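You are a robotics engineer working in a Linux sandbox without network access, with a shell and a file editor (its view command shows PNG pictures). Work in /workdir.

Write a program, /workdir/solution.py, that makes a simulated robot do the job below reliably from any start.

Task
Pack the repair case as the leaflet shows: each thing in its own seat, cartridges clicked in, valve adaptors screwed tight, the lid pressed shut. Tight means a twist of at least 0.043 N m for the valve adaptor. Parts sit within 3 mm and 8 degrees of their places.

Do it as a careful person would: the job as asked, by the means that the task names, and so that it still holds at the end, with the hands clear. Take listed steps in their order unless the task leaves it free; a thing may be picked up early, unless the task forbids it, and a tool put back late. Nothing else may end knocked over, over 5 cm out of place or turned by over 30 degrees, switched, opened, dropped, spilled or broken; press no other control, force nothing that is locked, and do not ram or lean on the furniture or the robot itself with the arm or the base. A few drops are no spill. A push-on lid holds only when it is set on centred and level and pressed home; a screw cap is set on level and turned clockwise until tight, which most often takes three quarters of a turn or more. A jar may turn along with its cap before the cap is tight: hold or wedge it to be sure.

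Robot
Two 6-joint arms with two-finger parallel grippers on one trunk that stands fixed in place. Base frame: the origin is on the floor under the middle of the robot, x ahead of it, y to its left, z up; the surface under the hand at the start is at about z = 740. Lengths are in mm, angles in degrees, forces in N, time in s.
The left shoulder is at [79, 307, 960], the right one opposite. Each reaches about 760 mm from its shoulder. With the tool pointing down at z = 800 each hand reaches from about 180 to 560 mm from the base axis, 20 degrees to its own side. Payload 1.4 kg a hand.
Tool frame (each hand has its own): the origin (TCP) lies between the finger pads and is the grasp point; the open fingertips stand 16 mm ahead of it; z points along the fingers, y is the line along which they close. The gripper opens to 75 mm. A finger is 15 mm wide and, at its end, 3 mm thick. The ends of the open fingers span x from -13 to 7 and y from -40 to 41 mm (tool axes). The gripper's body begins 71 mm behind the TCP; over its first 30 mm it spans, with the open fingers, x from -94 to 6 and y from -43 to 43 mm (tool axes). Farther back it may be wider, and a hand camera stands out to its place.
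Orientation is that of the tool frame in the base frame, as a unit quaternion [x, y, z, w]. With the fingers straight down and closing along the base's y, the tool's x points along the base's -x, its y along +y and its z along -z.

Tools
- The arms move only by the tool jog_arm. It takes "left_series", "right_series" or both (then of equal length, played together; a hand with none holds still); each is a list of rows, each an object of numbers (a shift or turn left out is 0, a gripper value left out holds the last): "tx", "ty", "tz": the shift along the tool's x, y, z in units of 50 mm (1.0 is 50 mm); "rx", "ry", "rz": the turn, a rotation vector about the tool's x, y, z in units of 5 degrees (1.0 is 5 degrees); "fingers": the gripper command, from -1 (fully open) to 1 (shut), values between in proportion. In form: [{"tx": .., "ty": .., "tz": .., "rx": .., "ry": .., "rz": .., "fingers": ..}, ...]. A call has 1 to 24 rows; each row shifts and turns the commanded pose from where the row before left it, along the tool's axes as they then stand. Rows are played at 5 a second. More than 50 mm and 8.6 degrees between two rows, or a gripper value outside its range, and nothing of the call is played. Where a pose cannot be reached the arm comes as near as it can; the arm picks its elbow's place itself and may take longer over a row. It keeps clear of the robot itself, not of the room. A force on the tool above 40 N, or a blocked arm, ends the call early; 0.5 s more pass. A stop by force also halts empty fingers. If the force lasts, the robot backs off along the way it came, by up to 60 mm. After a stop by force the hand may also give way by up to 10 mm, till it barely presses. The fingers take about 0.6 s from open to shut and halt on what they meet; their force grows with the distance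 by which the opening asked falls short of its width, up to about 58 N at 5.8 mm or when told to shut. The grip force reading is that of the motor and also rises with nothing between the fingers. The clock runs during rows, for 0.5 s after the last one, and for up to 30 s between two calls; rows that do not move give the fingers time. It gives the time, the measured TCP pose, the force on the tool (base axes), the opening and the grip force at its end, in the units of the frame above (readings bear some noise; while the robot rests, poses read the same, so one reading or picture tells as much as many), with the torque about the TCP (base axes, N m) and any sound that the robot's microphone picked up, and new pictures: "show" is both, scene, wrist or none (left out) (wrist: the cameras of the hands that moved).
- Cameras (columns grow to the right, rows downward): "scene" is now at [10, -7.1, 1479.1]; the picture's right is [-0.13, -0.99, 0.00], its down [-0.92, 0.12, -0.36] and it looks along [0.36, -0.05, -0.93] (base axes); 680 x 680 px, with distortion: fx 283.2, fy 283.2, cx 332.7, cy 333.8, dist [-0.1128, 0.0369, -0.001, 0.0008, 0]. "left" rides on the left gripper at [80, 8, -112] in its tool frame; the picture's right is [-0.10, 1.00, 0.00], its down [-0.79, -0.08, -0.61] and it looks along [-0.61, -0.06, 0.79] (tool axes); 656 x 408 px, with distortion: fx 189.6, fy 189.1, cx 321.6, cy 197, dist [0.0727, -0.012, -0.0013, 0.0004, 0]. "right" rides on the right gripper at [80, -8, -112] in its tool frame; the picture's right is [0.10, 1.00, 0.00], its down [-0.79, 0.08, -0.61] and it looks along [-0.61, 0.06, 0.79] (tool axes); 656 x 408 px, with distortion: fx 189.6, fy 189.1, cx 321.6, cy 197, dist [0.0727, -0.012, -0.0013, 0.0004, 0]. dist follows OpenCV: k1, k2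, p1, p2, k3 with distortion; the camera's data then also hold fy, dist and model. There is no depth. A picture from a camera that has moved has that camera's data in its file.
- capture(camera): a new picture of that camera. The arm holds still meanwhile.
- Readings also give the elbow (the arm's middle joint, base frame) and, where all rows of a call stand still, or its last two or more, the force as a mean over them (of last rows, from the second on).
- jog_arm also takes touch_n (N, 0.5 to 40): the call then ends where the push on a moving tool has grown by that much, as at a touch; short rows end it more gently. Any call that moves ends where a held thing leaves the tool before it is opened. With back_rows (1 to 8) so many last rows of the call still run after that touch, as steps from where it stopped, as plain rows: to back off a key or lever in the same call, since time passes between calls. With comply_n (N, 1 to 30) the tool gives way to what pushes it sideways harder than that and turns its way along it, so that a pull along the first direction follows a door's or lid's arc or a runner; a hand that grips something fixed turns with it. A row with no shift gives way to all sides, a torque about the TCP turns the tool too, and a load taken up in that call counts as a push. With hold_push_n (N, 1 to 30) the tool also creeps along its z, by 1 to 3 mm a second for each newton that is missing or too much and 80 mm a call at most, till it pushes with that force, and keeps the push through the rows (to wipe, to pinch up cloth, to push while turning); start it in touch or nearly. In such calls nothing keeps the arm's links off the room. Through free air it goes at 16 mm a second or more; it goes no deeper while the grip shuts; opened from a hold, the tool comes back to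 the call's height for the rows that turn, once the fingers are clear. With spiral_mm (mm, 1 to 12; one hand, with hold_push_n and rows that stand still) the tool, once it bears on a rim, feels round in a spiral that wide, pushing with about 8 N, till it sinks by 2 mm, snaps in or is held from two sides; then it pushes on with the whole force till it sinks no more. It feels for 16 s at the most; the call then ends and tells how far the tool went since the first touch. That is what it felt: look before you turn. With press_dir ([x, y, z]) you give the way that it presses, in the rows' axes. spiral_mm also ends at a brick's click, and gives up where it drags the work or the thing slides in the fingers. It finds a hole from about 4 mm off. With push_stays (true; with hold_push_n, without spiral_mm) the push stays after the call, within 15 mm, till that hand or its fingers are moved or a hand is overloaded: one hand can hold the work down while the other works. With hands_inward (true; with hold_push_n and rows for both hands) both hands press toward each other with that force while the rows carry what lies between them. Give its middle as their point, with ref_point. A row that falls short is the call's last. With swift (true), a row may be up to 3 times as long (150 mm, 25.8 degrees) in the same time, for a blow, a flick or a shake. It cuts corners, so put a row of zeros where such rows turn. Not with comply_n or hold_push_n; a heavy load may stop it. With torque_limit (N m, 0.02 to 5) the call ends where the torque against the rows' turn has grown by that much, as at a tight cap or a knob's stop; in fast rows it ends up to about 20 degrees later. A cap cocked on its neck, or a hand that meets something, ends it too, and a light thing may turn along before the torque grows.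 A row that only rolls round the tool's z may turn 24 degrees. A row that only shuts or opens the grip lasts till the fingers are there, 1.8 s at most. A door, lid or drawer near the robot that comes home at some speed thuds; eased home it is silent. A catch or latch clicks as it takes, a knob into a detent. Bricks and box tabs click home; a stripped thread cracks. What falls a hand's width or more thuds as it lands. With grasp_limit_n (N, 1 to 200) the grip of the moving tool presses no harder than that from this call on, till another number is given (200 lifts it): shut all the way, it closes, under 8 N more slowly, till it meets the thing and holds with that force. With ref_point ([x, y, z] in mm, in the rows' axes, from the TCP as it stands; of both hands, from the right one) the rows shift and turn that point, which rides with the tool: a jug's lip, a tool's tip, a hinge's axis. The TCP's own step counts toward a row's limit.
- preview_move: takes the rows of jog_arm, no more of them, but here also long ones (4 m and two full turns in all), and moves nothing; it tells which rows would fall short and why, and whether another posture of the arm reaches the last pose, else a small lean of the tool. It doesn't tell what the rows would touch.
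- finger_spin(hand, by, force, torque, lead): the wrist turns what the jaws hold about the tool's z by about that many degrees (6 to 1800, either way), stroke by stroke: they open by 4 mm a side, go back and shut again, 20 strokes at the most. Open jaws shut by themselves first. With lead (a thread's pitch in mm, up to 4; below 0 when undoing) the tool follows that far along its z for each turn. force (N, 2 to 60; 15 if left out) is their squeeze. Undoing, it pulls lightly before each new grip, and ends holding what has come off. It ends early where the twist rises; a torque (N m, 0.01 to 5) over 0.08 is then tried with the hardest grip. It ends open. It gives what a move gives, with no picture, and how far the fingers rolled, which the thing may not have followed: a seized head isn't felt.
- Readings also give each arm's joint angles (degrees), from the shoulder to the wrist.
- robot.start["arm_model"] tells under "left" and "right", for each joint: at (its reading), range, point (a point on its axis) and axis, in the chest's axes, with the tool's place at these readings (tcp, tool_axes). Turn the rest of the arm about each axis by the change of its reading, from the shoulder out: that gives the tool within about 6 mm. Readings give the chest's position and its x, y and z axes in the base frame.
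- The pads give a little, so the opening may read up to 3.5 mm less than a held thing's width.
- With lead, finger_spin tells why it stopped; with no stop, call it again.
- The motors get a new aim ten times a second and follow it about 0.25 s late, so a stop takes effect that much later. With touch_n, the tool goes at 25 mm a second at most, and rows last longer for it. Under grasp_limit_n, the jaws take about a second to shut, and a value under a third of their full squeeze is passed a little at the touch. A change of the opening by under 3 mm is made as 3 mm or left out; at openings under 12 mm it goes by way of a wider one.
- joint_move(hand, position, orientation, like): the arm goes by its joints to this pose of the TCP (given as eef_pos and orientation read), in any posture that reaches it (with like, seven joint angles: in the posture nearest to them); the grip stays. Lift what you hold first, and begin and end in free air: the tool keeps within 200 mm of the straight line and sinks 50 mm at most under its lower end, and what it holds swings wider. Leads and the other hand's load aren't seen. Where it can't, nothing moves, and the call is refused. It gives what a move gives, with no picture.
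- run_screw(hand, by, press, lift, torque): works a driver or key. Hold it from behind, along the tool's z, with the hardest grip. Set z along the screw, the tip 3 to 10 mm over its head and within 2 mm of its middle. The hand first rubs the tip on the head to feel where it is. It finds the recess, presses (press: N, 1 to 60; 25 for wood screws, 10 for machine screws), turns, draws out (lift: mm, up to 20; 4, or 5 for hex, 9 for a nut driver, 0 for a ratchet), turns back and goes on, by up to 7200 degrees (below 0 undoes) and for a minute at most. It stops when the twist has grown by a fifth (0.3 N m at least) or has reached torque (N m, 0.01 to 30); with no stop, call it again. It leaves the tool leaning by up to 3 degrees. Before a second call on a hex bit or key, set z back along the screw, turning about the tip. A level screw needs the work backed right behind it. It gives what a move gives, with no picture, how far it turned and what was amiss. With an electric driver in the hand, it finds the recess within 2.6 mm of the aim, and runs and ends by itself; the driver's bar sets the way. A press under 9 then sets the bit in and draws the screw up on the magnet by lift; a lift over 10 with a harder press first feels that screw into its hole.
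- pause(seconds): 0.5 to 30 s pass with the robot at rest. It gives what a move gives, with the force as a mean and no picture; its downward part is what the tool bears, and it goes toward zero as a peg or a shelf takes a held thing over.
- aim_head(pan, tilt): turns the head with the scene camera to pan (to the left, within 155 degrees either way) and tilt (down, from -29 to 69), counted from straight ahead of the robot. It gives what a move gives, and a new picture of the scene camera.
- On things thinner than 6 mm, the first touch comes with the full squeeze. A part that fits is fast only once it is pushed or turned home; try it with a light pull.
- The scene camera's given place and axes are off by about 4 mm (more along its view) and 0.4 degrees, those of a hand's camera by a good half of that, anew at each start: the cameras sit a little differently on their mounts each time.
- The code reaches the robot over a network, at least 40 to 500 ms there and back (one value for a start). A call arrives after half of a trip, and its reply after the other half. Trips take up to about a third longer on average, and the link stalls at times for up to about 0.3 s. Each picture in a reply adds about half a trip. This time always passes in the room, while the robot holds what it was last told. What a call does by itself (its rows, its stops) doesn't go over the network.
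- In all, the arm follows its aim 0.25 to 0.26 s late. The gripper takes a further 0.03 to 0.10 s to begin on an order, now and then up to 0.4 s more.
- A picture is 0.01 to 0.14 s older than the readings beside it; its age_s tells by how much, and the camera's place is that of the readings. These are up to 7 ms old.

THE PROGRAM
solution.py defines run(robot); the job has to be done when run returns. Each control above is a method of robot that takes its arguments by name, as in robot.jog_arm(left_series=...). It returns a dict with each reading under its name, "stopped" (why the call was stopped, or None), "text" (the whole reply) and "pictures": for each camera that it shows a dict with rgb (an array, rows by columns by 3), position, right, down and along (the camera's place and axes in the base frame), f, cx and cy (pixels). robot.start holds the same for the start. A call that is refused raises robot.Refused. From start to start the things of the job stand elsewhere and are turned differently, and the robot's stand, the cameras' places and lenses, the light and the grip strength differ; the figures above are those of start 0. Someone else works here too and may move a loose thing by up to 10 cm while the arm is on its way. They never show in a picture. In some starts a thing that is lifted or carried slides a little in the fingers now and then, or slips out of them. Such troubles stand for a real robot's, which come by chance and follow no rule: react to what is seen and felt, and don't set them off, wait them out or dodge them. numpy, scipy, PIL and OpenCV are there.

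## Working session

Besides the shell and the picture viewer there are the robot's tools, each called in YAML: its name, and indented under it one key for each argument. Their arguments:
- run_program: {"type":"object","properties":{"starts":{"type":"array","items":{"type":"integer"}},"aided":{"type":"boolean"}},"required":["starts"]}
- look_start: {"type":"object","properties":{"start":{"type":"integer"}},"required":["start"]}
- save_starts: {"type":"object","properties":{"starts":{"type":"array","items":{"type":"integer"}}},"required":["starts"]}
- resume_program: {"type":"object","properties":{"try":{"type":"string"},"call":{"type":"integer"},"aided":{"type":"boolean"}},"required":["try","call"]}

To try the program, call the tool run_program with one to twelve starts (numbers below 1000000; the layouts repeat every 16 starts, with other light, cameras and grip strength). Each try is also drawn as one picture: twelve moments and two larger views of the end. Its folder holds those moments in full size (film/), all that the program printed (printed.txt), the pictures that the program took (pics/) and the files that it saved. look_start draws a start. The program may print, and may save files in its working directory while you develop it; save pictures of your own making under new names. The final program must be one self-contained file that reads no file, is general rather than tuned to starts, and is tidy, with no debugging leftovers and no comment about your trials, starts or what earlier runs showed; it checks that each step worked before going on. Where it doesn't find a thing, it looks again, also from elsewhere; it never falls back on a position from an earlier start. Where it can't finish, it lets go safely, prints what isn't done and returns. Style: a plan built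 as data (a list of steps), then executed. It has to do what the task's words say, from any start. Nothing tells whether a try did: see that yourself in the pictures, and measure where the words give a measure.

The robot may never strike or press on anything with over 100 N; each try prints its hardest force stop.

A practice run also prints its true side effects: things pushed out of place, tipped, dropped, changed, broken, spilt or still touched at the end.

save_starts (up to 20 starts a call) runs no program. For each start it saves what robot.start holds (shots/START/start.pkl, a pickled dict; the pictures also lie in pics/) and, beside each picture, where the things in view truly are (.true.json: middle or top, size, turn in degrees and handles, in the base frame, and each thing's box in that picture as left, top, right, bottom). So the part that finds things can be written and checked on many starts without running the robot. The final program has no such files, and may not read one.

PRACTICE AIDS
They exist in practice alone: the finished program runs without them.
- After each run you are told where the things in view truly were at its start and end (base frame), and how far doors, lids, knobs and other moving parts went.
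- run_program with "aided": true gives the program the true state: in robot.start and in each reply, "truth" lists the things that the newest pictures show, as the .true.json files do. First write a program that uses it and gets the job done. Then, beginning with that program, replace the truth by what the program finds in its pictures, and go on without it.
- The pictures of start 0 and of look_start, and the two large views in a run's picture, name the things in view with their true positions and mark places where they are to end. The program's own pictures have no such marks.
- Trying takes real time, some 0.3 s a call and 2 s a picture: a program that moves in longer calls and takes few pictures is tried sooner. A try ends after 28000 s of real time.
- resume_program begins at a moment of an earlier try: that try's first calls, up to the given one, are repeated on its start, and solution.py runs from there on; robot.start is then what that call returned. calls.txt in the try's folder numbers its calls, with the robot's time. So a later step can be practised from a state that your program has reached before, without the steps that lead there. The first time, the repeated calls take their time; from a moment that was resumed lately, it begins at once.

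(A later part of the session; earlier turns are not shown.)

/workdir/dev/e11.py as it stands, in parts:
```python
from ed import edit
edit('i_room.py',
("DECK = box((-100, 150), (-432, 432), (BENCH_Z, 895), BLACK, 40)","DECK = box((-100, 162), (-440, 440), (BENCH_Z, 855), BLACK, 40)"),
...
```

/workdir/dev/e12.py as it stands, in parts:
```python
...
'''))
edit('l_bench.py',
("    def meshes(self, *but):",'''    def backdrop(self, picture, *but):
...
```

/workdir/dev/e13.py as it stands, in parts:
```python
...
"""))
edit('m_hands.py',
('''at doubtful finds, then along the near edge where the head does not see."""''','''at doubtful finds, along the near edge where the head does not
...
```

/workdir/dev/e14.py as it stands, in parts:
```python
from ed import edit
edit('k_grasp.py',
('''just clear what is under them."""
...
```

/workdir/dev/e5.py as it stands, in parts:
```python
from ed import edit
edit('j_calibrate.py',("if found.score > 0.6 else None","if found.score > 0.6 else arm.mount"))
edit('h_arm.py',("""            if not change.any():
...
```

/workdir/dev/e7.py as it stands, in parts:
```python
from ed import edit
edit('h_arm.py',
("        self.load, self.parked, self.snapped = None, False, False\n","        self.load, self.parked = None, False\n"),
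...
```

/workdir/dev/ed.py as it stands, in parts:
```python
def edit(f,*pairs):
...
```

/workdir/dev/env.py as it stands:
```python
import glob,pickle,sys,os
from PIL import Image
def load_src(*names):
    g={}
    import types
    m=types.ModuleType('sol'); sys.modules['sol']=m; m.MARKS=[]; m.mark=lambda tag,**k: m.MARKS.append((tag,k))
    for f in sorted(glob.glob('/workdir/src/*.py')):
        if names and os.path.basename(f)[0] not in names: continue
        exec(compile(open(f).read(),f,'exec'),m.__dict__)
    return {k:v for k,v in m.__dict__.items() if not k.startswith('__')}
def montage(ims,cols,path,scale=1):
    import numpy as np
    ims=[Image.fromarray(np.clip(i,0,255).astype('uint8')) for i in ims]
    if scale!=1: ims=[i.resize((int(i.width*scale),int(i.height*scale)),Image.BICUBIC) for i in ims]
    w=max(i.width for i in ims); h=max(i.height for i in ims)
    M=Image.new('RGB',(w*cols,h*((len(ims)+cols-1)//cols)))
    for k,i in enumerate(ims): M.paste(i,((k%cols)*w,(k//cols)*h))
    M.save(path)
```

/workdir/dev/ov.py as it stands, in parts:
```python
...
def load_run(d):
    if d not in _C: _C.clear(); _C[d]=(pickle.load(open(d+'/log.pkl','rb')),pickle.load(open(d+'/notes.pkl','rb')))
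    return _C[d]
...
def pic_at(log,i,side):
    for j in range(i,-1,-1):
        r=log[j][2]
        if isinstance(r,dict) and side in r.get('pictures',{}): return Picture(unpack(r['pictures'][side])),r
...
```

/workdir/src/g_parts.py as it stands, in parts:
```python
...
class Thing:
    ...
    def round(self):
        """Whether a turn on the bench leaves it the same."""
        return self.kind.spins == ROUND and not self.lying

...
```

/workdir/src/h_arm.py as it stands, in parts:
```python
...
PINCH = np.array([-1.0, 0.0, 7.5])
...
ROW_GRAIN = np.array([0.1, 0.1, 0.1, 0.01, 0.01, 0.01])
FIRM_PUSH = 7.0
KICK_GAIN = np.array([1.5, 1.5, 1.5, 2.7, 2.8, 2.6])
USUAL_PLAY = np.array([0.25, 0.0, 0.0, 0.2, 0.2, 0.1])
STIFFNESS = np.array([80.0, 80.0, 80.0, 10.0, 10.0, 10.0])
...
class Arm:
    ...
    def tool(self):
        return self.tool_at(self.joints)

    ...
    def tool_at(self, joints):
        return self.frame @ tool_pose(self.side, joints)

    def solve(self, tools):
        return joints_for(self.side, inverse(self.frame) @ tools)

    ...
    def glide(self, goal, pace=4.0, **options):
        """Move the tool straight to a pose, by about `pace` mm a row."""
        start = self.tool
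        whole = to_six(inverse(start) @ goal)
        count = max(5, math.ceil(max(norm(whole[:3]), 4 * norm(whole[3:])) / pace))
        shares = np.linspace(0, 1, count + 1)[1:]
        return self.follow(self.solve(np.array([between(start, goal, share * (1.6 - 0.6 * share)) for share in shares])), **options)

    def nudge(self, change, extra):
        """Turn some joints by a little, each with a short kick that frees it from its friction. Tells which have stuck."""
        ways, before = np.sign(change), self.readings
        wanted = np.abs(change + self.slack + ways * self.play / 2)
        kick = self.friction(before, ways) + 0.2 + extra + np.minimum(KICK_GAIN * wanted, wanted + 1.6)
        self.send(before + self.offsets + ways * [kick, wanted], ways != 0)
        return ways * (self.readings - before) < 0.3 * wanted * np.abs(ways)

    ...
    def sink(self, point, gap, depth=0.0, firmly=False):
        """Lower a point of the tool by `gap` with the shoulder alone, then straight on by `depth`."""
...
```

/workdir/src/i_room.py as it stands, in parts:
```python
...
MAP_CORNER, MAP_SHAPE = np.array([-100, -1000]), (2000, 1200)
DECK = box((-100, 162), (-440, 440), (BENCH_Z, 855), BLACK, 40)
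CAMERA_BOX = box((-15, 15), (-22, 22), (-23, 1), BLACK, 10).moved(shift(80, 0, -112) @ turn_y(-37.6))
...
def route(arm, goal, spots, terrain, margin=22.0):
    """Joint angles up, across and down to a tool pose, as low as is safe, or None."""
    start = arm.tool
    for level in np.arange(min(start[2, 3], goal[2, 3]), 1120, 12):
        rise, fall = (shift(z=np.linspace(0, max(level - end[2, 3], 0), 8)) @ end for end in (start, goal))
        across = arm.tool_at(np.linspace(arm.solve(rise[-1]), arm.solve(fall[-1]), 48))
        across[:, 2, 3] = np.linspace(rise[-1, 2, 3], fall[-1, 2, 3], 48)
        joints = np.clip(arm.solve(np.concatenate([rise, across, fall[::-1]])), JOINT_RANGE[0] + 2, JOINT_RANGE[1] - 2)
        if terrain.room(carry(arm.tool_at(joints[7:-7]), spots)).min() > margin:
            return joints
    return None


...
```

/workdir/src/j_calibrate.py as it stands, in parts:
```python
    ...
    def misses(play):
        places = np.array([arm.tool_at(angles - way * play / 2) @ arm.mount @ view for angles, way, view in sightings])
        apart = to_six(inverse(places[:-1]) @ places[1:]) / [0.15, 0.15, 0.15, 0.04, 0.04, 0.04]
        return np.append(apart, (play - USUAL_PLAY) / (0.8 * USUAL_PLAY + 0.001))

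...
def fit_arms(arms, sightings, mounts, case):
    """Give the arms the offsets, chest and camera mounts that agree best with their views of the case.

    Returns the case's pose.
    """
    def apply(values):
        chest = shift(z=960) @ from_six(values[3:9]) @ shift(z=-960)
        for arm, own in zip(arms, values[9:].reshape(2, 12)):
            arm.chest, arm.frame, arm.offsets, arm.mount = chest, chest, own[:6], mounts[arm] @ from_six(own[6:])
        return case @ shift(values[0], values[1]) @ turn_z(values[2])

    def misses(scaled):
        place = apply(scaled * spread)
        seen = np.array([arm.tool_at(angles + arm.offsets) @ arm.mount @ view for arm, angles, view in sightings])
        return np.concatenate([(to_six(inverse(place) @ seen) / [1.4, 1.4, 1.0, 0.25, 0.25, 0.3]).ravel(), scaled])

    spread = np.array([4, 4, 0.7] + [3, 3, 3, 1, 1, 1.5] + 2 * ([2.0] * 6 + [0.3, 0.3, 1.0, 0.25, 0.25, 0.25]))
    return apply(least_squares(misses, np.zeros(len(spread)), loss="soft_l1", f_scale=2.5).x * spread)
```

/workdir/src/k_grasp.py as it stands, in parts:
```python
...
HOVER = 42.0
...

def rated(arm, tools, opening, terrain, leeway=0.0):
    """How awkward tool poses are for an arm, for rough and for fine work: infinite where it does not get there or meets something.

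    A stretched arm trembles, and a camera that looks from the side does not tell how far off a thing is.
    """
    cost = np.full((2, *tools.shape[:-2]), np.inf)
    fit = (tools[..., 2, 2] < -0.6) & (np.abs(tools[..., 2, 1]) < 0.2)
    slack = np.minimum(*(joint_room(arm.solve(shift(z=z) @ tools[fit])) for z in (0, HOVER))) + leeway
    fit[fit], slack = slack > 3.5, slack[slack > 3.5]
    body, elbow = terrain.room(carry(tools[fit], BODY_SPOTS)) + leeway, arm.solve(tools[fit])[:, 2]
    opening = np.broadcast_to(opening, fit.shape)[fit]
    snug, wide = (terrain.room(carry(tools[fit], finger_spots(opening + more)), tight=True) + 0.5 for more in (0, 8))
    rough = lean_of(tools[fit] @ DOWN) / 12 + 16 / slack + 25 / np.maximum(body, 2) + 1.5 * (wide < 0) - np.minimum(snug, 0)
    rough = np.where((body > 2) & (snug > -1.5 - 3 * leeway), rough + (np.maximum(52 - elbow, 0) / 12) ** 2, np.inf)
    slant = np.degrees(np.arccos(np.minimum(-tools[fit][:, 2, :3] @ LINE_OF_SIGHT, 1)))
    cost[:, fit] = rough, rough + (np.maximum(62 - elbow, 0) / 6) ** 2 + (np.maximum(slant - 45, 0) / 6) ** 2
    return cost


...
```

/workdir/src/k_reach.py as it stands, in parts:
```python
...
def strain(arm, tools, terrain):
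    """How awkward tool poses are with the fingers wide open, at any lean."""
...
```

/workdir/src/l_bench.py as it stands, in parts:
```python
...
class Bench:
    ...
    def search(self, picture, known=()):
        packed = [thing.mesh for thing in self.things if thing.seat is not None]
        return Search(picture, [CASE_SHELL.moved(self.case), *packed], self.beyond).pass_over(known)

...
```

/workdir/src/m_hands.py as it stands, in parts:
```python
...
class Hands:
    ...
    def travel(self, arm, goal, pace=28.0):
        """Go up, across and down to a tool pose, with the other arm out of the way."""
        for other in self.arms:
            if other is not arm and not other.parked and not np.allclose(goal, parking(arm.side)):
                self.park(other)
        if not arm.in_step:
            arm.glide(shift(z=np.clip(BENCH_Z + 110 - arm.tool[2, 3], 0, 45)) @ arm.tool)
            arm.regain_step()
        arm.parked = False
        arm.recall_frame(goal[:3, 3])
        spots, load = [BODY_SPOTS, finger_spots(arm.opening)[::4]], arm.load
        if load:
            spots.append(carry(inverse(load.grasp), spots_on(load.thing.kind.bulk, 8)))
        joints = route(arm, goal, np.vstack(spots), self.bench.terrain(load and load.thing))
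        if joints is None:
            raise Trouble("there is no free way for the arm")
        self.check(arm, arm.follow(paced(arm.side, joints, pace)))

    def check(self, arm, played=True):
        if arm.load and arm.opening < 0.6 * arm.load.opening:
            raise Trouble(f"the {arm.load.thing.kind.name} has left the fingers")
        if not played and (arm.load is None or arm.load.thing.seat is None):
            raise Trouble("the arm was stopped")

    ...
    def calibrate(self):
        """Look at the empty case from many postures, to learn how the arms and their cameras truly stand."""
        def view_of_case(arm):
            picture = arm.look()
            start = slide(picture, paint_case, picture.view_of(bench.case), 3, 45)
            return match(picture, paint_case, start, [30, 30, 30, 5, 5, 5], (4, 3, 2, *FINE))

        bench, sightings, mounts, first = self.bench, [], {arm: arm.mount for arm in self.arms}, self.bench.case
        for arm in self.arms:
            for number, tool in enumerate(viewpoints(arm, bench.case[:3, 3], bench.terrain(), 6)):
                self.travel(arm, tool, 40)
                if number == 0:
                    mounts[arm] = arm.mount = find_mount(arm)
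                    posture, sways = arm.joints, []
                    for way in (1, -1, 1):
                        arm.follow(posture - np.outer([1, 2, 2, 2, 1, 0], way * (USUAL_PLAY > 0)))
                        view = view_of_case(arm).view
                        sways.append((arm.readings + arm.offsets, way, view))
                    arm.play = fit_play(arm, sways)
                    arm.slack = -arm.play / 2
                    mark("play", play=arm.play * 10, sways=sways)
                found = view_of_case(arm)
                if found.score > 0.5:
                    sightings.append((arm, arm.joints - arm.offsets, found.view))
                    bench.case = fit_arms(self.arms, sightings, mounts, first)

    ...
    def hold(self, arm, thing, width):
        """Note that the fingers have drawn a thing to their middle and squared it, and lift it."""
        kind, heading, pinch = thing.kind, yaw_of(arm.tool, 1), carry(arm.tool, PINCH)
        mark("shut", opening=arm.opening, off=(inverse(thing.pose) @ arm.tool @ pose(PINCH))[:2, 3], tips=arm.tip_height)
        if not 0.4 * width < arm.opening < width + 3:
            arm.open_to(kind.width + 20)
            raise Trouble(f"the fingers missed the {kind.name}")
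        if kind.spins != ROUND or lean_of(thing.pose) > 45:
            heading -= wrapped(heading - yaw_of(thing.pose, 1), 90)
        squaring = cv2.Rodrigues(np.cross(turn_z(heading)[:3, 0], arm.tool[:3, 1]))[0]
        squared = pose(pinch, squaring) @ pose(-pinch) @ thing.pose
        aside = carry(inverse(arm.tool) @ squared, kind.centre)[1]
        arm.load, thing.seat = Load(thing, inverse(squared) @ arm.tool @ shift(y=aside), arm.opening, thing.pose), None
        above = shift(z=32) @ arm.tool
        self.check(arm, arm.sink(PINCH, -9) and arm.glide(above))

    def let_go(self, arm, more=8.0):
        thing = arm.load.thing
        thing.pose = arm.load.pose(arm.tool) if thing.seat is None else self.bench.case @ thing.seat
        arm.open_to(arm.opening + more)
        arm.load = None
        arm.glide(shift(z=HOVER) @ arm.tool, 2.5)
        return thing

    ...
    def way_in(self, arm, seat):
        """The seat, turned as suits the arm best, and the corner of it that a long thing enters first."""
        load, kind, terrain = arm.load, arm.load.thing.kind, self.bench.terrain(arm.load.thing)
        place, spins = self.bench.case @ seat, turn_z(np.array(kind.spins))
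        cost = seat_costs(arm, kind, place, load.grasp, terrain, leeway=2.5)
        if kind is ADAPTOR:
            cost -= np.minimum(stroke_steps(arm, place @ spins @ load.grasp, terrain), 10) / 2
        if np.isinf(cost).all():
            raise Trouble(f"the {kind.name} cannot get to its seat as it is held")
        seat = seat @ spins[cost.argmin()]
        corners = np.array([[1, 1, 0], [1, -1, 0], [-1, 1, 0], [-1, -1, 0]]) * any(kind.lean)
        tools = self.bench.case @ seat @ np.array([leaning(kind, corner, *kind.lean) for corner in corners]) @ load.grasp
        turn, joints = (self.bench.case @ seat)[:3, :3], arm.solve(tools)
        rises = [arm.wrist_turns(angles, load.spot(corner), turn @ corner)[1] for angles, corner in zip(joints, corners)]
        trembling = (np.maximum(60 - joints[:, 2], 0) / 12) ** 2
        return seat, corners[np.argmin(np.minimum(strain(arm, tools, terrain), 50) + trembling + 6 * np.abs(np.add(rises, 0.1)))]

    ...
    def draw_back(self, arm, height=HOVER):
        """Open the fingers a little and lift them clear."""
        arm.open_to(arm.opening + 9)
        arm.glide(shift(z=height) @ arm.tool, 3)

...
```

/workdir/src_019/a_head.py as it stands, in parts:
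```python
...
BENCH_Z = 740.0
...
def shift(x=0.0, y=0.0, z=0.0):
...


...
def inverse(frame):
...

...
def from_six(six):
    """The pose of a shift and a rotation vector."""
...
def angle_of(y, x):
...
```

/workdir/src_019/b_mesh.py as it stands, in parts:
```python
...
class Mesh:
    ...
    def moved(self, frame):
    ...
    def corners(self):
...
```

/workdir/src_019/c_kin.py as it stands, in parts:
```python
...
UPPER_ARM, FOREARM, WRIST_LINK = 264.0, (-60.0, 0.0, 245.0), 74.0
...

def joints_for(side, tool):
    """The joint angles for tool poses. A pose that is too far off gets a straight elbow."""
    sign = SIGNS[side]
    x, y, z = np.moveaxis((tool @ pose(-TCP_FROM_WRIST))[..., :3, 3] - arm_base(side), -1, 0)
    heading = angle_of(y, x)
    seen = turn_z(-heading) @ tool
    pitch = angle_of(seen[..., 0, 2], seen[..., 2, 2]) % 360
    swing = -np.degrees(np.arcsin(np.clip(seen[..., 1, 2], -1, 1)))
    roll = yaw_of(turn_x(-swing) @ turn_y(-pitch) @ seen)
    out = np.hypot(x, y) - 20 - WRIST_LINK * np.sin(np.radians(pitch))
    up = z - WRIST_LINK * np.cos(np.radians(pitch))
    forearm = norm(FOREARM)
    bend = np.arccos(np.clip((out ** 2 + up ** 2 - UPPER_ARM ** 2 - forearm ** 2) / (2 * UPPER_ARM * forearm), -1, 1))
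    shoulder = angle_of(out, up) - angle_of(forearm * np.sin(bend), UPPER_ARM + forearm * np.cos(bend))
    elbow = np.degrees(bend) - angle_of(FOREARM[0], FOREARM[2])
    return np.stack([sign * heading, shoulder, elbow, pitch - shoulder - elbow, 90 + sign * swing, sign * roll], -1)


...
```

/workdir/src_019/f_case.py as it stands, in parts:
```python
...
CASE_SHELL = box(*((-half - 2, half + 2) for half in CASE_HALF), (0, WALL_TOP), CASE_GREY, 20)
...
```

View /workdir/v/ov.png

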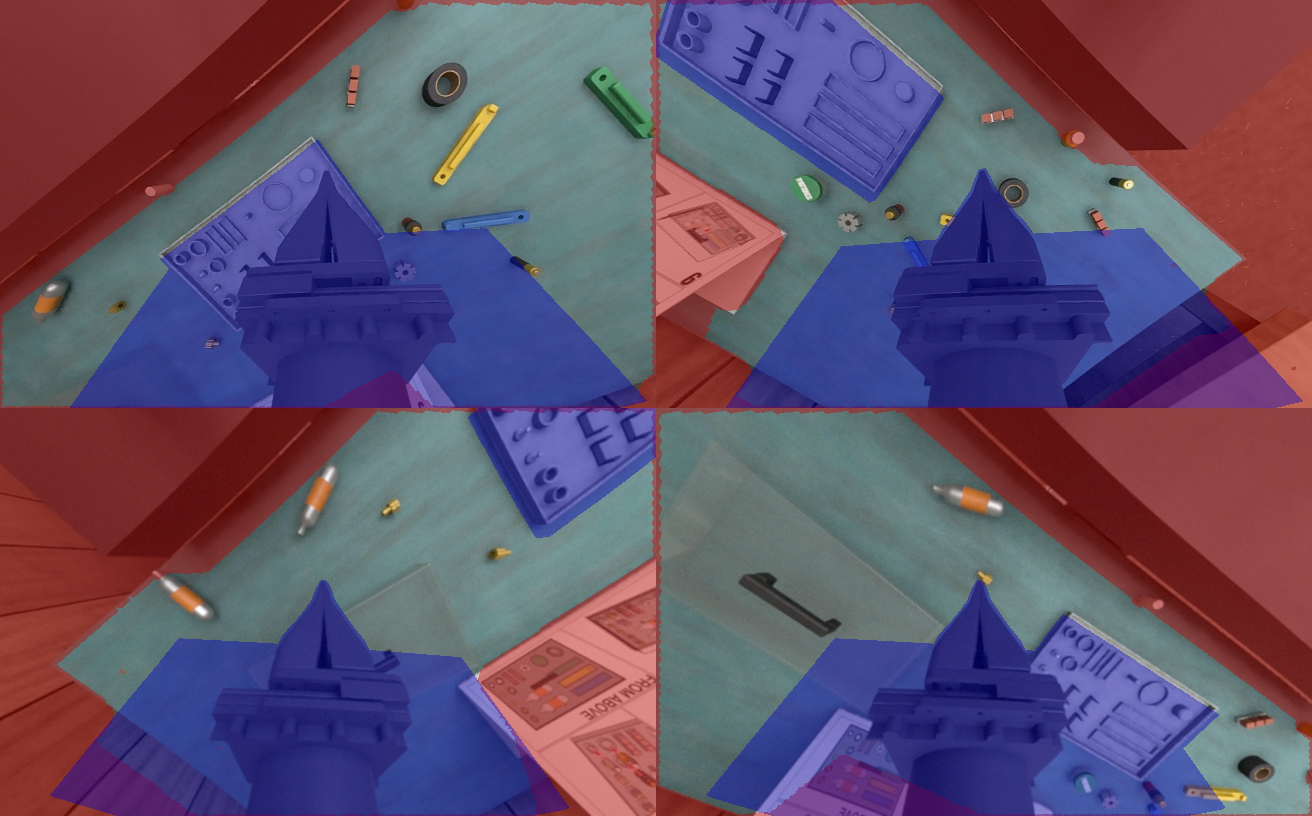

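```bash
cd /workdir/dev; cat ../runs/023_start4/printed.txt | cut -c1-200 | tail -20; python3 show.py ../runs/023_start4 -q | sed 's/| strays[^|]*//g; s/| pin[^|]*//g; s/| follow[^|]*//g' | cut -c1-3500; cat ../runs/023_start2/printed.txt | cut -c1-200 | tail -20; python3 show.py ../runs/023_start2 -q | sed 's/| strays[^|]*//g; s/| pin[^|]*//g; s/| follow[^|]*//g' | cut -c1-3000
```

```text
near glue pot True 81
near lid: things stay in the way
near lid: the lid is out of reach
near lid: the lid is out of reach
near lid: the lid is out of reach
near lid: the lid is out of reach
near lid: the lid is out of reach
near lid False 858
real 2327 cpu 658

begin0 kind=look round | 
begin60 kind=near glue pot | pull60 kind=glue pot cost=21 tilt=60 way=-130 .0 elbow=34 | rest74 off=8.3 .3 4.5 kind=glue pot score=1.0 | pulled77 off=-3.0 -3.0 -15.8 kind=glue pot score=1.0 | 
begin80 kind=near lid | pull80 kind=lid cost=11.1 tilt=.0 way=-89 15.6 elbow=46 | pull80 kind=valve adaptor cost=10.0 tilt=.0 way=-58 69 elbow=80 | rest90 off=7.5 -5.0 4.5 kind=valve adaptor score=1.0 | pulled93 off=13.2 -9.4 5.3 kind=valve adaptor score=1.0 | pull96 kind=lid cost=8.6 tilt=.0 way=-128 -23 elbow=46 | rest105 off=2.9 -.6 8.3 kind=lid score=1.0 | pulled108 off=-9.4 3.9 -6.4 kind=lid score=1.0 | pull111 kind=lid cost=7.5 tilt=.0 way=-128 -23 elbow=48 | rest120 off=3.5 -2.6 9.2 kind=lid score=1.0 | pulled123 off=-8.2 1.8 -4.7 kind=lid score=1.0 | pull126 kind=lid cost=9.3 tilt=.0 way=-113 -65 elbow=55 | rest136 off=2.1 -2.3 9.0 kind=lid score=1.0 | pulled139 off=-9.0 3.0 -6.2 kind=lid score=1.0 | pull142 kind=lid cost=7.3 tilt=.0 way=-89 -15.6 elbow=69 | rest151 off=2.7 -2.7 8.6 kind=lid score=1.0 | pulled154 off=-8.4 2.0 -5.4 kind=lid score=1.0 | pull157 kind=lid cost=8.4 tilt=.0 way=-78 -45 elbow=50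 | rest166 off=3.2 -1.0 10.9 kind=lid score=1.0 | pulled169 off=-7.5 3.4 -5.3 kind=lid score=1.0 | pull172 kind=valve adaptor cost=44 tilt=76 way=-57 117 elbow=29 | rest189 off=6.2 -7.6 28 kind=valve adaptor score=1.0 | pulled192 off=7.9 -3.6 21 kind=valve adaptor score=1.0 | pull224 kind=valve adaptor cost=39 tilt=72 way=-44 122 elbow=30 | rest243 off=7.2 -10.4 27 kind=valve adaptor score=1.0 | pulled246 off=.2 -1.4 1.6 kind=valve adaptor score=1.0 | pull275 kind=valve adaptor cost=32 tilt=68 way=-51 120 elbow=35 | rest289 off=5.8 -5.5 8.3 kind=valve adaptor score=1.0 | pulled292 off=3.0 -4.7 6.7 kind=valve adaptor score=1.0 | pull321 kind=lid cost=5.6 tilt=.0 way=-48 14.6 elbow=87 | rest331 off=4.4 .2 9.5 kind=lid score=1.0 | pulled333 off=17.9 -.6 9.9 kind=lid score=1.0 | pull361 kind=lid cost=5.4 tilt=.0 way=-48 15.5 elbow=88 | rest371 off=5.5 -.5 9.8 kind=lid score=1.0 | pulled373 off=17.6 -1.3 10.2 kind=lid score=1.0 | pull401 kind=lid cost=5.4 tilt=.0 way=-50 -1.7 elbow=89 | rest413 off=3.5 -.6 8.9 kind=lid score=1.0 | pulled415 off=15.9 -3.4 9.0 kind=lid score=1.0 | trouble443 why=things stay in the way | pull472 kind=lid cost=5.4 tilt=.0 way=-50 -1.7 elbow=92 | pull472 kind=valve adaptor cost=27 tilt=68 way=-51 120 elbow=37 | rest488 off=1.3 -5.4 3.6 kind=valve adaptor score=1.0 | pulled491 off=.0 -4.4 2.2 kind=valve adaptor score=1.0 | pull520 kind=lid cost=.9 tilt=.0 way=-50 -1.7 elbow=89 | rest534 off=3.1 -.3 8.6 kind=lid score=1.0 | pulled536 off=13.5 -3.2 8.8 kind=lid score=1.0 | pull564 kind=lid cost=.9 tilt=.0 way=-50 -1.7 elbow=91 | rest575 off=3.6 -1.7 8.5 kind=lid score=1.0 | pulled577 off=14.6 -4.9 8.8 kind=lid score=1.0 | pull605 kind=lid cost=.9 tilt=.0 way=-50 -1.7 elbow=93 | rest622 off=4.9 -1.8 8.2 kind=lid score=1.0 | pulled624 off=15.2 -4.5 8.4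 kind=lid score=1.0 | pull652 kind=lid cost=.9 tilt=.0 way=-39 31 elbow=78 | rest663 off=3.0 -.7 10.6 kind=lid score=1.0 | pulled665 off=-7.8 .5 -3.9 kind=lid score=1.0 | pull693 kind=lid cost=38 tilt=68 way=-39 31 elbow=39 | rest707 off=3.5 -4.6 6.7 kind=lid score=1.0 | pulled709 off=7.1 -.0 6.2 kind=lid score=1.0 | trouble741 why=the lid is out of reach | trouble770 why=the lid is out of reach | trouble799 why=the lid is out of reach | trouble828 why=the lid is out of reach | trouble857 why=the lid is out of reach | 
near lamp cell: still far
near lamp cell: still far
near lamp cell True 226
case True 274
put cell True 319
put cell True 367
real 1051 cpu 242

begin0 kind=look round | 
begin52 kind=near lamp cell | pull52 kind=lamp cell cost=24 tilt=72 way=-130 .0 elbow=32 | rest66 off=5.3 -1.4 2.4 kind=lamp cell score=1.0 | pulled69 off=-4.9 -2.6 -19.9 kind=lamp cell score=1.0 | pull72 kind=lamp cell cost=23 tilt=68 way=-130 6.8 elbow=35 | rest83 off=4.7 2.7 2.2 kind=lamp cell score=1.0 | pulled86 off=-.4 .6 -7.7 kind=lamp cell score=1.0 | pull89 kind=lamp cell cost=22 tilt=64 way=-130 .0 elbow=31 | rest100 off=6.8 .2 2.3 kind=lamp cell score=1.0 | pulled103 off=.4 -.4 -9.3 kind=lamp cell score=1.0 | pull106 kind=lamp cell cost=21 tilt=64 way=-130 .0 elbow=36 | rest117 off=5.4 .3 2.8 kind=lamp cell score=1.0 | pulled120 off=-.5 -.4 -7.9 kind=lamp cell score=1.0 | pull123 kind=lamp cell cost=21 tilt=64 way=-130 .0 elbow=40 | rest134 off=6.1 .7 2.5 kind=lamp cell score=1.0 | pulled137 off=-.1 -.1 -8.5 kind=lamp cell score=1.0 | trouble140 why=still far | pull141 kind=lamp cell cost=20 tilt=60 way=-130 .0 elbow=35 | rest152 off=7.1 1.4 2.8 kind=lamp cell score=1.0 | pulled155 off=-.1 .5 -9.4 kind=lamp cell score=1.0 | pull158 kind=lamp cell cost=19.8 tilt=60 way=-130 .0 elbow=40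 | rest168 off=8.0 1.6 2.9 kind=lamp cell score=1.0 | pulled171 off=-.5 1.5 -8.6 kind=lamp cell score=1.0 | pull174 kind=lamp cell cost=19.3 tilt=56 way=-130 6.8 elbow=32 | rest185 off=9.4 1.8 3.5 kind=lamp cell score=1.0 | pulled188 off=1.7 -.5 -9.1 kind=lamp cell score=1.0 | pull191 kind=lamp cell cost=18.7 tilt=56 way=-130 .0 elbow=37 | rest202 off=5.9 1.3 3.1 kind=lamp cell score=1.0 | pulled205 off=-1.6 .5 -8.1 kind=lamp cell score=1.0 | pull208 kind=lamp cell cost=18.3 tilt=56 way=-130 .0 elbow=41 | rest218 off=7.5 1.5 2.9 kind=lamp cell score=1.0 | pulled221 off=-.2 .2 -8.9 kind=lamp cell score=1.0 | trouble224 why=still far | 
begin225 kind=case | goal225 change=-98 -7.7 -12.0 place=425 30 | plan225 kind=rim tape cost=9.3 side=left tilt=.0 | plan246 kind=inflator head cost=11.0 side=left tilt=.0 | closed267 opening=2.3 off=-.6 -.5 -.5 | dragged268 short=-4.2 -1.8 -.1 | dragged270 short=-5.8 -4.4 -.2 | 
begin273 kind=put cell | plan273 kind=lamp cell cost=11.3 side=left tilt=.0 | plan291 kind=lamp cell cost=1.5 side=right direct tilt=.0 | sunk315 elbow=77 lean=1.5 gaps=-10.6 -10.3 off=.1 -.8 -1.5 -.7 -1.1 .0 | packed318 score=.6 off=-.7 -.2 -1.0 | 
begin318 kind=put cell | plan318 kind=lamp cell cost=36 side=left tilt=53 | plan336 kind=lamp cell cost=7.1 side=right direct tilt=7.5 | sunk363 elbow=80 lean=8.5 gaps=-9.6 -9.4 off=.1 -.5 -.5 -.2 -.7 -.1 | packed366 score=.9 off=.1 -.7 1.6 | 
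```

```bash
cd /workdir/dev; python3 - <<'E'
from ov import *
o=[]
for s in (4,2,0):
    log,notes=load_run(f'../runs/023_start{s}')
    js=[i for i,l in enumerate(log) if l[0]=='aim_head']
    for j in (js[0],js[-1]):
        P,_=pic_at(log,j,'scene'); o.append(np.clip(P.rgb[170:480,:],0,255).astype(np.uint8))
montage(o,2,'/workdir/v/ov.png')
print(log[0][2]['truth'][0])
E
```

```text
{'name': 'repair case', 'centre': [453.0, -204.0, 751.0], 'size': [288.0, 174.0, 22.0], 'yaw': -90.0, 'tilt': 0, 'foot_top_z': [740.0, 762.0]}
```

View /workdir/v/ov.png

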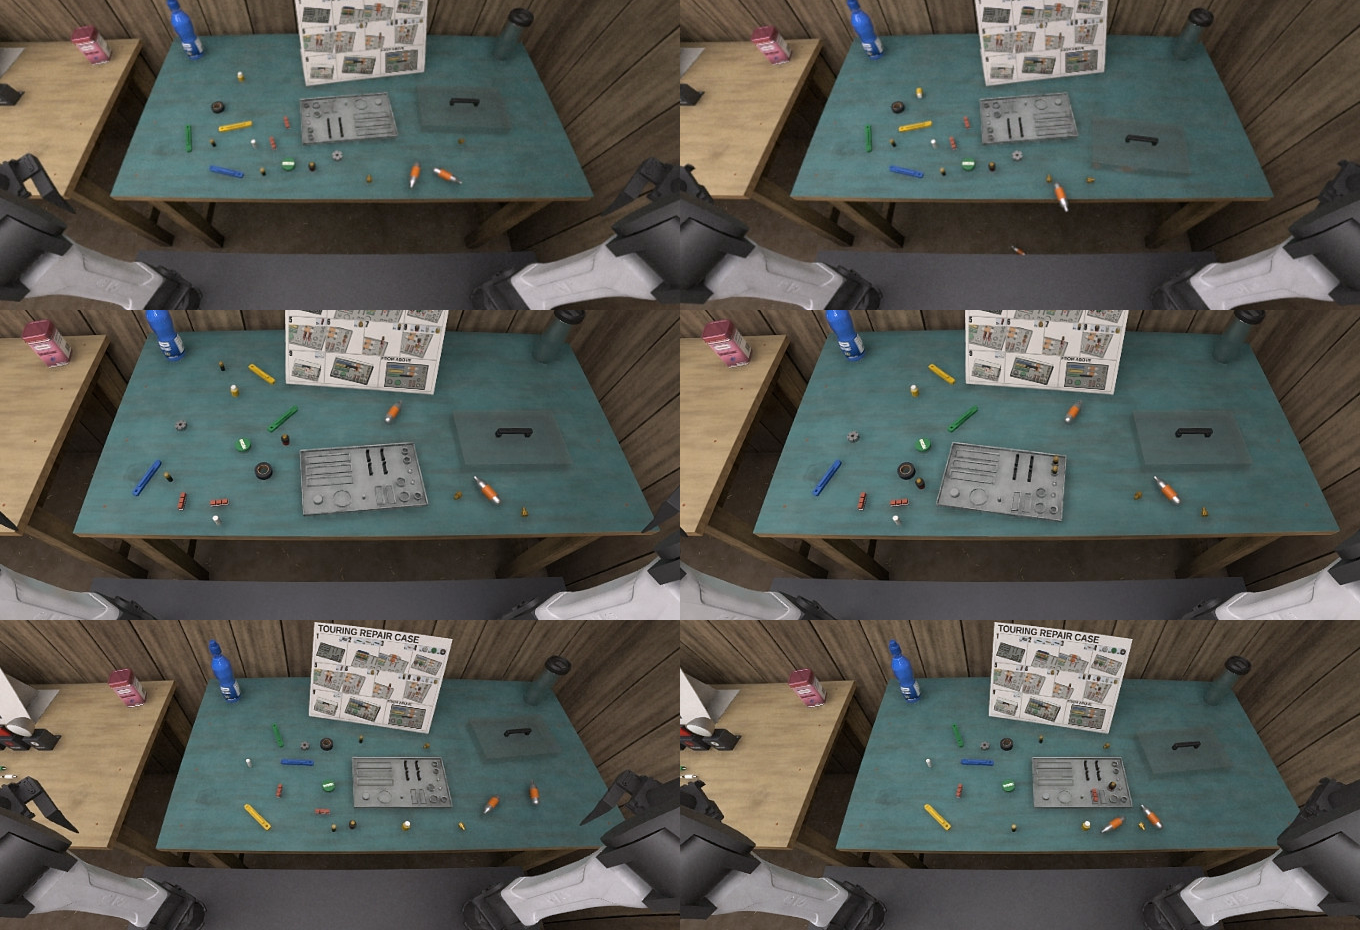

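```bash
cd /workdir/dev; cat > fs.py <<'E'
from ov import *
import glob
for d in sys.argv[1:]:
    log,notes=load_run(d); out=[]; low=[]
    for i,(n,k,r) in enumerate(log):
        if not isinstance(r,dict): out.append(f'{i}:REFUSED {str(r)[:60]}'); continue
        side='left' if 'left_series' in k or k.get('hand')=='left' else 'right'
        e=r[side+'_joint angles'][3]
        if n=='jog_arm' and e<42: low.append(round(e))
        if r.get('stopped') and 'torque grew' not in str(r['stopped']):
            tag=[t for t,j,_ in notes if j<=i][-1]
            out.append(f"{i}:{tag} e{e:.0f} z{r[side+'_eef_pos'][2]:.0f} {str(r['stopped'])[:22]}")
    print(d[8:],len(log),out,'low',np.bincount(np.array(low,int)//5,minlength=9)[3:])
E
python3 fs.py ../runs/02[013]_start* | cut -c1-900
```

```text
020_start12 1689 ['149:over e90 z793 stopped in row 2 (left'] low [0 2 4 6 5 5]
020_start3 831 [] low [4 1 0 0 0 0]
020_start6 1146 ['1136:sunk e54 z809 stopped in row 9 (righ'] low [ 0  0  3  1  5 10]
020_start8 879 [] low [ 1  2 25 13  4  0]
021_start1 2317 ['2165:trouble e132 z788 stopped in row 10 (rig'] low [ 4 16  6 21 33 16]
021_start11 1815 ['1587:sunk e95 z806 stopped in row 2 (righ', '1756:sunk e90 z806 stopped in row 1 (righ'] low [0 0 0 3 3 3]
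021_start13 2351 ['355:thing e124 z798 stopped in row 6 (righ', '364:trouble e101 z829 stopped in row 8 (righ', '1417:trouble e94 z868 stopped in row 9 (left', '1845:thing e113 z798 stopped in row 7 (righ', '1882:thing e109 z809 stopped in row 6 (righ'] low [0 1 1 0 6 5]
021_start5 1051 ['1041:sunk e84 z803 stopped in row 9 (righ'] low [ 2  3  0 16  9  0]
023_start0 1025 ['73:rest e43 z808 stopped in row 2 (righ', '76:pulled e24 z813 stopped in row 9 (righ', '78:trouble e25 z798 stopped in row 4 (righ', '80:trouble e26 z797 stopped in row 9 (righ', '81:trouble e26 z810 stopped in row 9 (righ', '83:trouble e26 z798 stopped in row 4 (righ', '85:trouble e25 z806 stopped in row 5 (righ', '86:trouble e26 z799 stopped in row 5 (righ', '88:trouble e25 z801 stopped in row 5 (righ', '90:trouble e25 z809 stopped in row 4 (righ', '91:trouble e26 z799 stopped in row 4 (righ'] low [ 1  4 11  7  0  6]
023_start2 370 [] low [0 0 2 0 4 2]
023_start4 889 [] low [ 0  0  0 33 35 46]
023_start7 596 [] low [0 0 0 0 0 3]
```

```bash
cd /workdir/dev; python3 - <<'E'
from ov import *
log,notes=load_run('../runs/023_start0')
for i in range(62,94):
    n,k,r=log[i]
    print(i,n,len(k.get('right_series',[])),np.round(r['right_eef_pos']),np.round(np.delete(r['right_joint angles'],2)),r['right_ft_force'],str(r['stopped'])[:150] if r['stopped'] else '', r.get('heard') or '')
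print([t for t in log[0][2]['truth'] if 'lid' in t['name']])
E
head -c 1500 ../runs/023_start0/printed.txt
```

```text
62 jog_arm 0 [ 166. -531. 1012.] [-62.   2.  95.  79.  92. -13.] [-0.7, -0.6, -0.6]  
63 jog_arm 24 [ 538. -538.  829.] [-21.  68.  34.  75.  91. -95.] [-12.4, 4.9, -0.5]  
64 jog_arm 2 [ 537. -539.  828.] [-21.  68.  34.  76.  91. -95.] [8.4, -2.2, 0.6]  
65 jog_arm 1 [ 537. -539.  828.] [-21.  68.  34.  76.  91. -95.] [6.5, -2.5, 0.6]  
66 jog_arm 9 [ 539. -545.  804.] [-22.  67.  42.  67.  92. -96.] [8.7, -4.0, -1.1]  
67 jog_arm 1 [ 540. -545.  804.] [-22.  67.  42.  67.  92. -96.] [9.0, -3.4, 0.4]  
68 jog_arm 8 [ 537. -545.  798.] [-22.  67.  43.  66.  92. -95.] [-2.9, 1.8, 0.5]  
69 jog_arm 1 [ 537. -545.  798.] [-22.  67.  43.  66.  92. -95.] [-3.0, 1.5, -0.6]  
70 jog_arm 9 [ 541. -546.  800.] [-22.  68.  42.  66.  92. -95.] [-6.8, 3.6, 1.1]  
71 jog_arm 3 [ 543. -547.  804.] [-22.  67.  41.  66.  92. -95.] [0.1, -0.7, 0.3]  
72 jog_arm 1 [ 543. -547.  804.] [-22.  67.  41.  66.  92. -95.] [-0.6, 0.6, -0.5]  
73 jog_arm 24 [ 545. -547.  808.] [-22.  66.  43.  65.  92. -95.] [-12.3, 4.9, 0.8] stopped in row 2 (right hand): the force on the tool passed its limit at 40 N (the readings are from after the stop); the commanded pose is now the me 
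74 jog_arm 1 [ 543. -546.  808.] [-22.  66.  42.  66.  92. -95.] [-12.3, 5.6, 0.3]  
75 jog_arm 14 [ 532. -542.  823.] [-22.  70.  32.  77.  92. -95.] [9.5, -4.1, -0.7]  
76 jog_arm 11 [ 561. -554.  813.] [-22.  75.  24.  74.  92. -95.] [-21.0, 8.9, 1.1] stopped in row 9 (right hand): the force on the tool passed its limit at 40 N (the readings are from after the stop); the commanded pose is now the me 
77 joint_move 0 [ 556. -552.  802.] [-22.  75.  25.  74.  92. -95.] [-4.5, 2.0, 0.5]  
78 jog_arm 24 [ 553. -550.  798.] [-22.  76.  25.  75.  92. -95.] [-6.2, 2.9, -0.4] stopped in row 4 (right hand): the force on the tool passed its limit at 40 N (the readings are from after the stop); the commanded pose is now the me 
79 jog_arm 1 [ 554. -551.  800.] [-22.  76.  24.  75.  92. -95.] [9.7, -3.4, 0.8]  
80 jog_arm 18 [ 547. -547.  797.] [-22.  75.  26.  75.  92. -95.] [-0.1, 0.4, -2.2] stopped in row 9 (right hand): the force on the tool passed its limit at 40 N (the readings are from after the stop); the commanded pose is now the me 
81 jog_arm 15 [ 553. -550.  810.] [-22.  74.  26.  75.  92. -95.] [7.2, -2.5, -0.4] stopped in row 9 (right hand): the force on the tool passed its limit at 40 N (the readings are from after the stop); the commanded pose is now the me 
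82 joint_move 0 [ 558. -552.  820.] [-22.  73.  26.  74.  92. -95.] [-12.1, 5.0, -0.1]  
83 jog_arm 24 [ 550. -549.  798.] [-22.  76.  26.  75.  92. -95.] [7.7, -2.4, -1.4] stopped in row 4 (right hand): the force on the tool passed its limit at 40 N (the readings are from after the stop); the commanded pose is now the me 
84 jog_arm 1 [ 556. -551.  801.] [-22.  76.  26.  74.  92. -95.] [10.7, -4.2, -0.3]  
85 jog_arm 17 [ 556. -552.  806.] [-22.  75.  25.  74.  92. -95.] [7.5, -3.6, 0.4] stopped in row 5 (right hand): the force on the tool passed its limit at 40 N (the readings are from after the stop); the commanded pose is now the me 
86 jog_arm 15 [ 551. -549.  799.] [-22.  75.  26.  74.  93. -95.] [1.8, -0.7, -0.8] stopped in row 5 (right hand): the force on the tool passed its limit at 40 N (the readings are from after the stop); the commanded pose is now the me 
87 joint_move 0 [ 557. -551.  799.] [-22.  76.  26.  73.  93. -95.] [9.7, -4.0, 1.1]  
88 jog_arm 24 [ 553. -549.  801.] [-21.  76.  25.  75.  93. -95.] [9.2, -4.0, 1.0] stopped in row 5 (right hand): the force on the tool passed its limit at 40 N (the readings are from after the stop); the commanded pose is now the me 
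89 jog_arm 1 [ 554. -548.  800.] [-21.  75.  26.  74.  93. -95.] [10.6, -4.7, 0.0]  
90 jog_arm 18 [ 560. -552.  809.] [-21.  75.  25.  74.  93. -95.] [-9.5, 3.8, -0.9] stopped in row 4 (right hand): the force on the tool passed its limit at 40 N (the readings are from after the stop); the commanded pose is now the me 
91 jog_arm 15 [ 553. -549.  799.] [-21.  76.  26.  74.  93. -95.] [-5.7, 2.1, -0.7] stopped in row 4 (right hand): the force on the tool passed its limit at 40 N (the readings are from after the stop); the commanded pose is now the me 
92 joint_move 0 [ 555. -550.  799.] [-21.  76.  25.  74.  93. -95.] [6.5, -2.7, 3.1]  
93 jog_arm 24 [ 192. -556. 1003.] [-58.   8.  90.  77.  92. -21.] [2.1, -4.5, 2.2]  
[]
near lid: the arm was stopped
near lid: the arm was stopped
near lid: the arm was stopped
near lid: still far
near lid: still far
near lid True 719
drop True 770
put head: the fingers missed the inflator head
put head True 903
drop True 955
put pad True 1023
real 2304 cpu 525
```

```bash
cd /workdir/dev
cat > e1.py <<'E'
from ed import edit
edit('c_kin.py',
 ('''def joints_for(side, tool):
    """The joint angles for tool poses. A pose that is too far off gets a straight elbow."""''',
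  '''def joints_for(side, tool, least_elbow=0.0):
    """The joint angles for tool poses. Those that are too far off for the least bend of the elbow are drawn in."""'''),
 ('''    shoulder = angle_of(out, up)''','''    bend = np.maximum(bend, np.radians(least_elbow + angle_of(FOREARM[0], FOREARM[2])))
    shoulder = angle_of(out, up)'''))
edit('h_arm.py',
 ('FIRM_PUSH = 7.0\n','FIRM_PUSH = 7.0\nSTEADY_ELBOW = 50.0\n'),
 ('''    def solve(self, tools):
        return joints_for(self.side, inverse(self.frame) @ tools)''','''    def solve(self, tools, least_elbow=0.0):
        return joints_for(self.side, inverse(self.frame) @ tools, least_elbow)'''),
 ('''    def nudge(self''','''    def lift(self, height, pace=4.0):
        """Raise the tool, drawing it in where the arm would else be stretched so far that it trembles."""
        joints = self.solve(shift(z=height) @ self.tool, min(self.joints[2] + height / 4, STEADY_ELBOW))
        return self.glide(self.tool_at(joints), pace)

    def nudge(self'''))
edit('i_room.py',
 ('(BENCH_Z, 855)','(790, 855)'),
 ('''    start = arm.tool
    for level''','''    start, elbow = arm.tool, min(arm.joints[2], arm.solve(goal)[2], STEADY_ELBOW)
    for level'''),
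 ('np.linspace(arm.solve(rise[-1]), arm.solve(fall[-1]), 48)','np.linspace(*arm.solve(np.array([rise[-1], fall[-1]]), elbow), 48)'),
 ('fall[::-1]])), JOINT','fall[::-1]]), elbow), JOINT'))
edit('j_calibrate.py',
 (('    """Give the arms the offsets','    def misses(scaled)'),'''    """Give the arms the offsets, chest and camera mounts with which they see the case where the head sees it."""
    def apply(values):
        chest = shift(z=960) @ from_six(values[:6]) @ shift(z=-960)
        for arm, own in zip(arms, values[6:].reshape(2, 12)):
            arm.chest, arm.frame, arm.offsets, arm.mount = chest, chest, own[:6], mounts[arm] @ from_six(own[6:])

'''),
 ('        place = apply(scaled * spread)\n','        apply(scaled * spread)\n'),
 ('inverse(place) @ seen','inverse(case) @ seen'),
 ('[4, 4, 0.7] + [3, 3, 3, 1, 1, 1.5]','[6, 7, 3, 1, 1, 1.65]'),
 ('    return apply(least','    apply(least'))
edit('k_grasp.py',
 ('rough + (np.maximum(52 - elbow, 0) / 12) ** 2','rough + trembling(elbow)'),
 ('''def rated(arm''','''def trembling(elbow):
    """The cost of a stretched arm."""
    return (np.maximum(STEADY_ELBOW + 6 - elbow, 0) / 9) ** 2


def rated(arm'''),
 ('(np.maximum(62 - elbow, 0) / 6) ** 2','2 * trembling(elbow - 6)'))
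edit('l_bench.py',
 ('[CASE_SHELL.moved(self.case), *packed], self.beyond','[CASE_SHELL.moved(self.case @ np.diag([1.05, 1.08, 1, 1])), *packed], self.beyond'))
edit('m_hands.py',
 ('arm.glide(shift(z=np.clip(BENCH_Z + 110 - arm.tool[2, 3], 0, 45)) @ arm.tool)','arm.lift(np.clip(BENCH_Z + 110 - arm.tool[2, 3], 0, 45))'),
 ('bench, sightings, mounts, first = self.bench, [], {arm: arm.mount for arm in self.arms}, self.bench.case','bench, sightings, mounts = self.bench, [], {arm: arm.mount for arm in self.arms}'),
 ('bench.case = fit_arms(self.arms, sightings, mounts, first)','fit_arms(self.arms, sightings, mounts, bench.case)'),
 ('''        above = shift(z=32) @ arm.tool
        self.check(arm, arm.sink(PINCH, -9) and arm.glide(above))''','''        self.check(arm, arm.sink(PINCH, -9) and arm.lift(23))'''),
 ('''        arm.glide(shift(z=HOVER) @ arm.tool, 2.5)''','''        arm.lift(HOVER, 2.5)'''),
 ('''        arm.glide(shift(z=height) @ arm.tool, 3)''','''        arm.lift(height, 3)'''),
 ('''        trembling = (np.maximum(60 - joints[:, 2], 0) / 12) ** 2
        return seat, corners[np.argmin(np.minimum(strain(arm, tools, terrain), 50) + trembling + 6 * np.abs(np.add(rises, 0.1)))]''',
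  '''        return seat, corners[np.argmin(np.minimum(strain(arm, tools, terrain), 50) + 6 * np.abs(np.add(rises, 0.1)))]'''),
)
E
python3 e1.py; cat ed.py; grep -n "fit_arms\|bench.case" ../src/m_hands.py | head -8
```

```text
def edit(f,*pairs):
    f=f if f[0]=='/' else '/workdir/src/'+f
    s=open(f).read()
    for a,b in pairs:
        if isinstance(a,tuple):
            i=s.index(a[0]); j=s.index(a[1],i) if a[1] else len(s); s=s[:i]+b+s[j:]
        else:
            assert s.count(a)==1,(f,a,s.count(a)); s=s.replace(a,b)
    open(f,'w').write(s)
104:            for tool in viewpoints(arm, bench.case[:3, 3], bench.terrain(), 1) if set(bench.missing()) - {LID} else []:
107:                search = CaseSearch(picture, bench.backdrop(picture), bench.case)
122:            start = slide(picture, paint_case, picture.view_of(bench.case), 3, 45)
127:            for number, tool in enumerate(viewpoints(arm, bench.case[:3, 3], bench.terrain(), 6)):
142:                    fit_arms(self.arms, sightings, mounts, bench.case)
150:        focus = shift(*np.clip(carry(inverse(bench.case), arm.tool[:3, 3])[:2], np.negative(CASE_HALF), CASE_HALF))
151:        view = picture.view_of(bench.case)
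265:        self.close_on_case(arm, inverse(bench.case) @ tool, width + 12, kind.grip)
```

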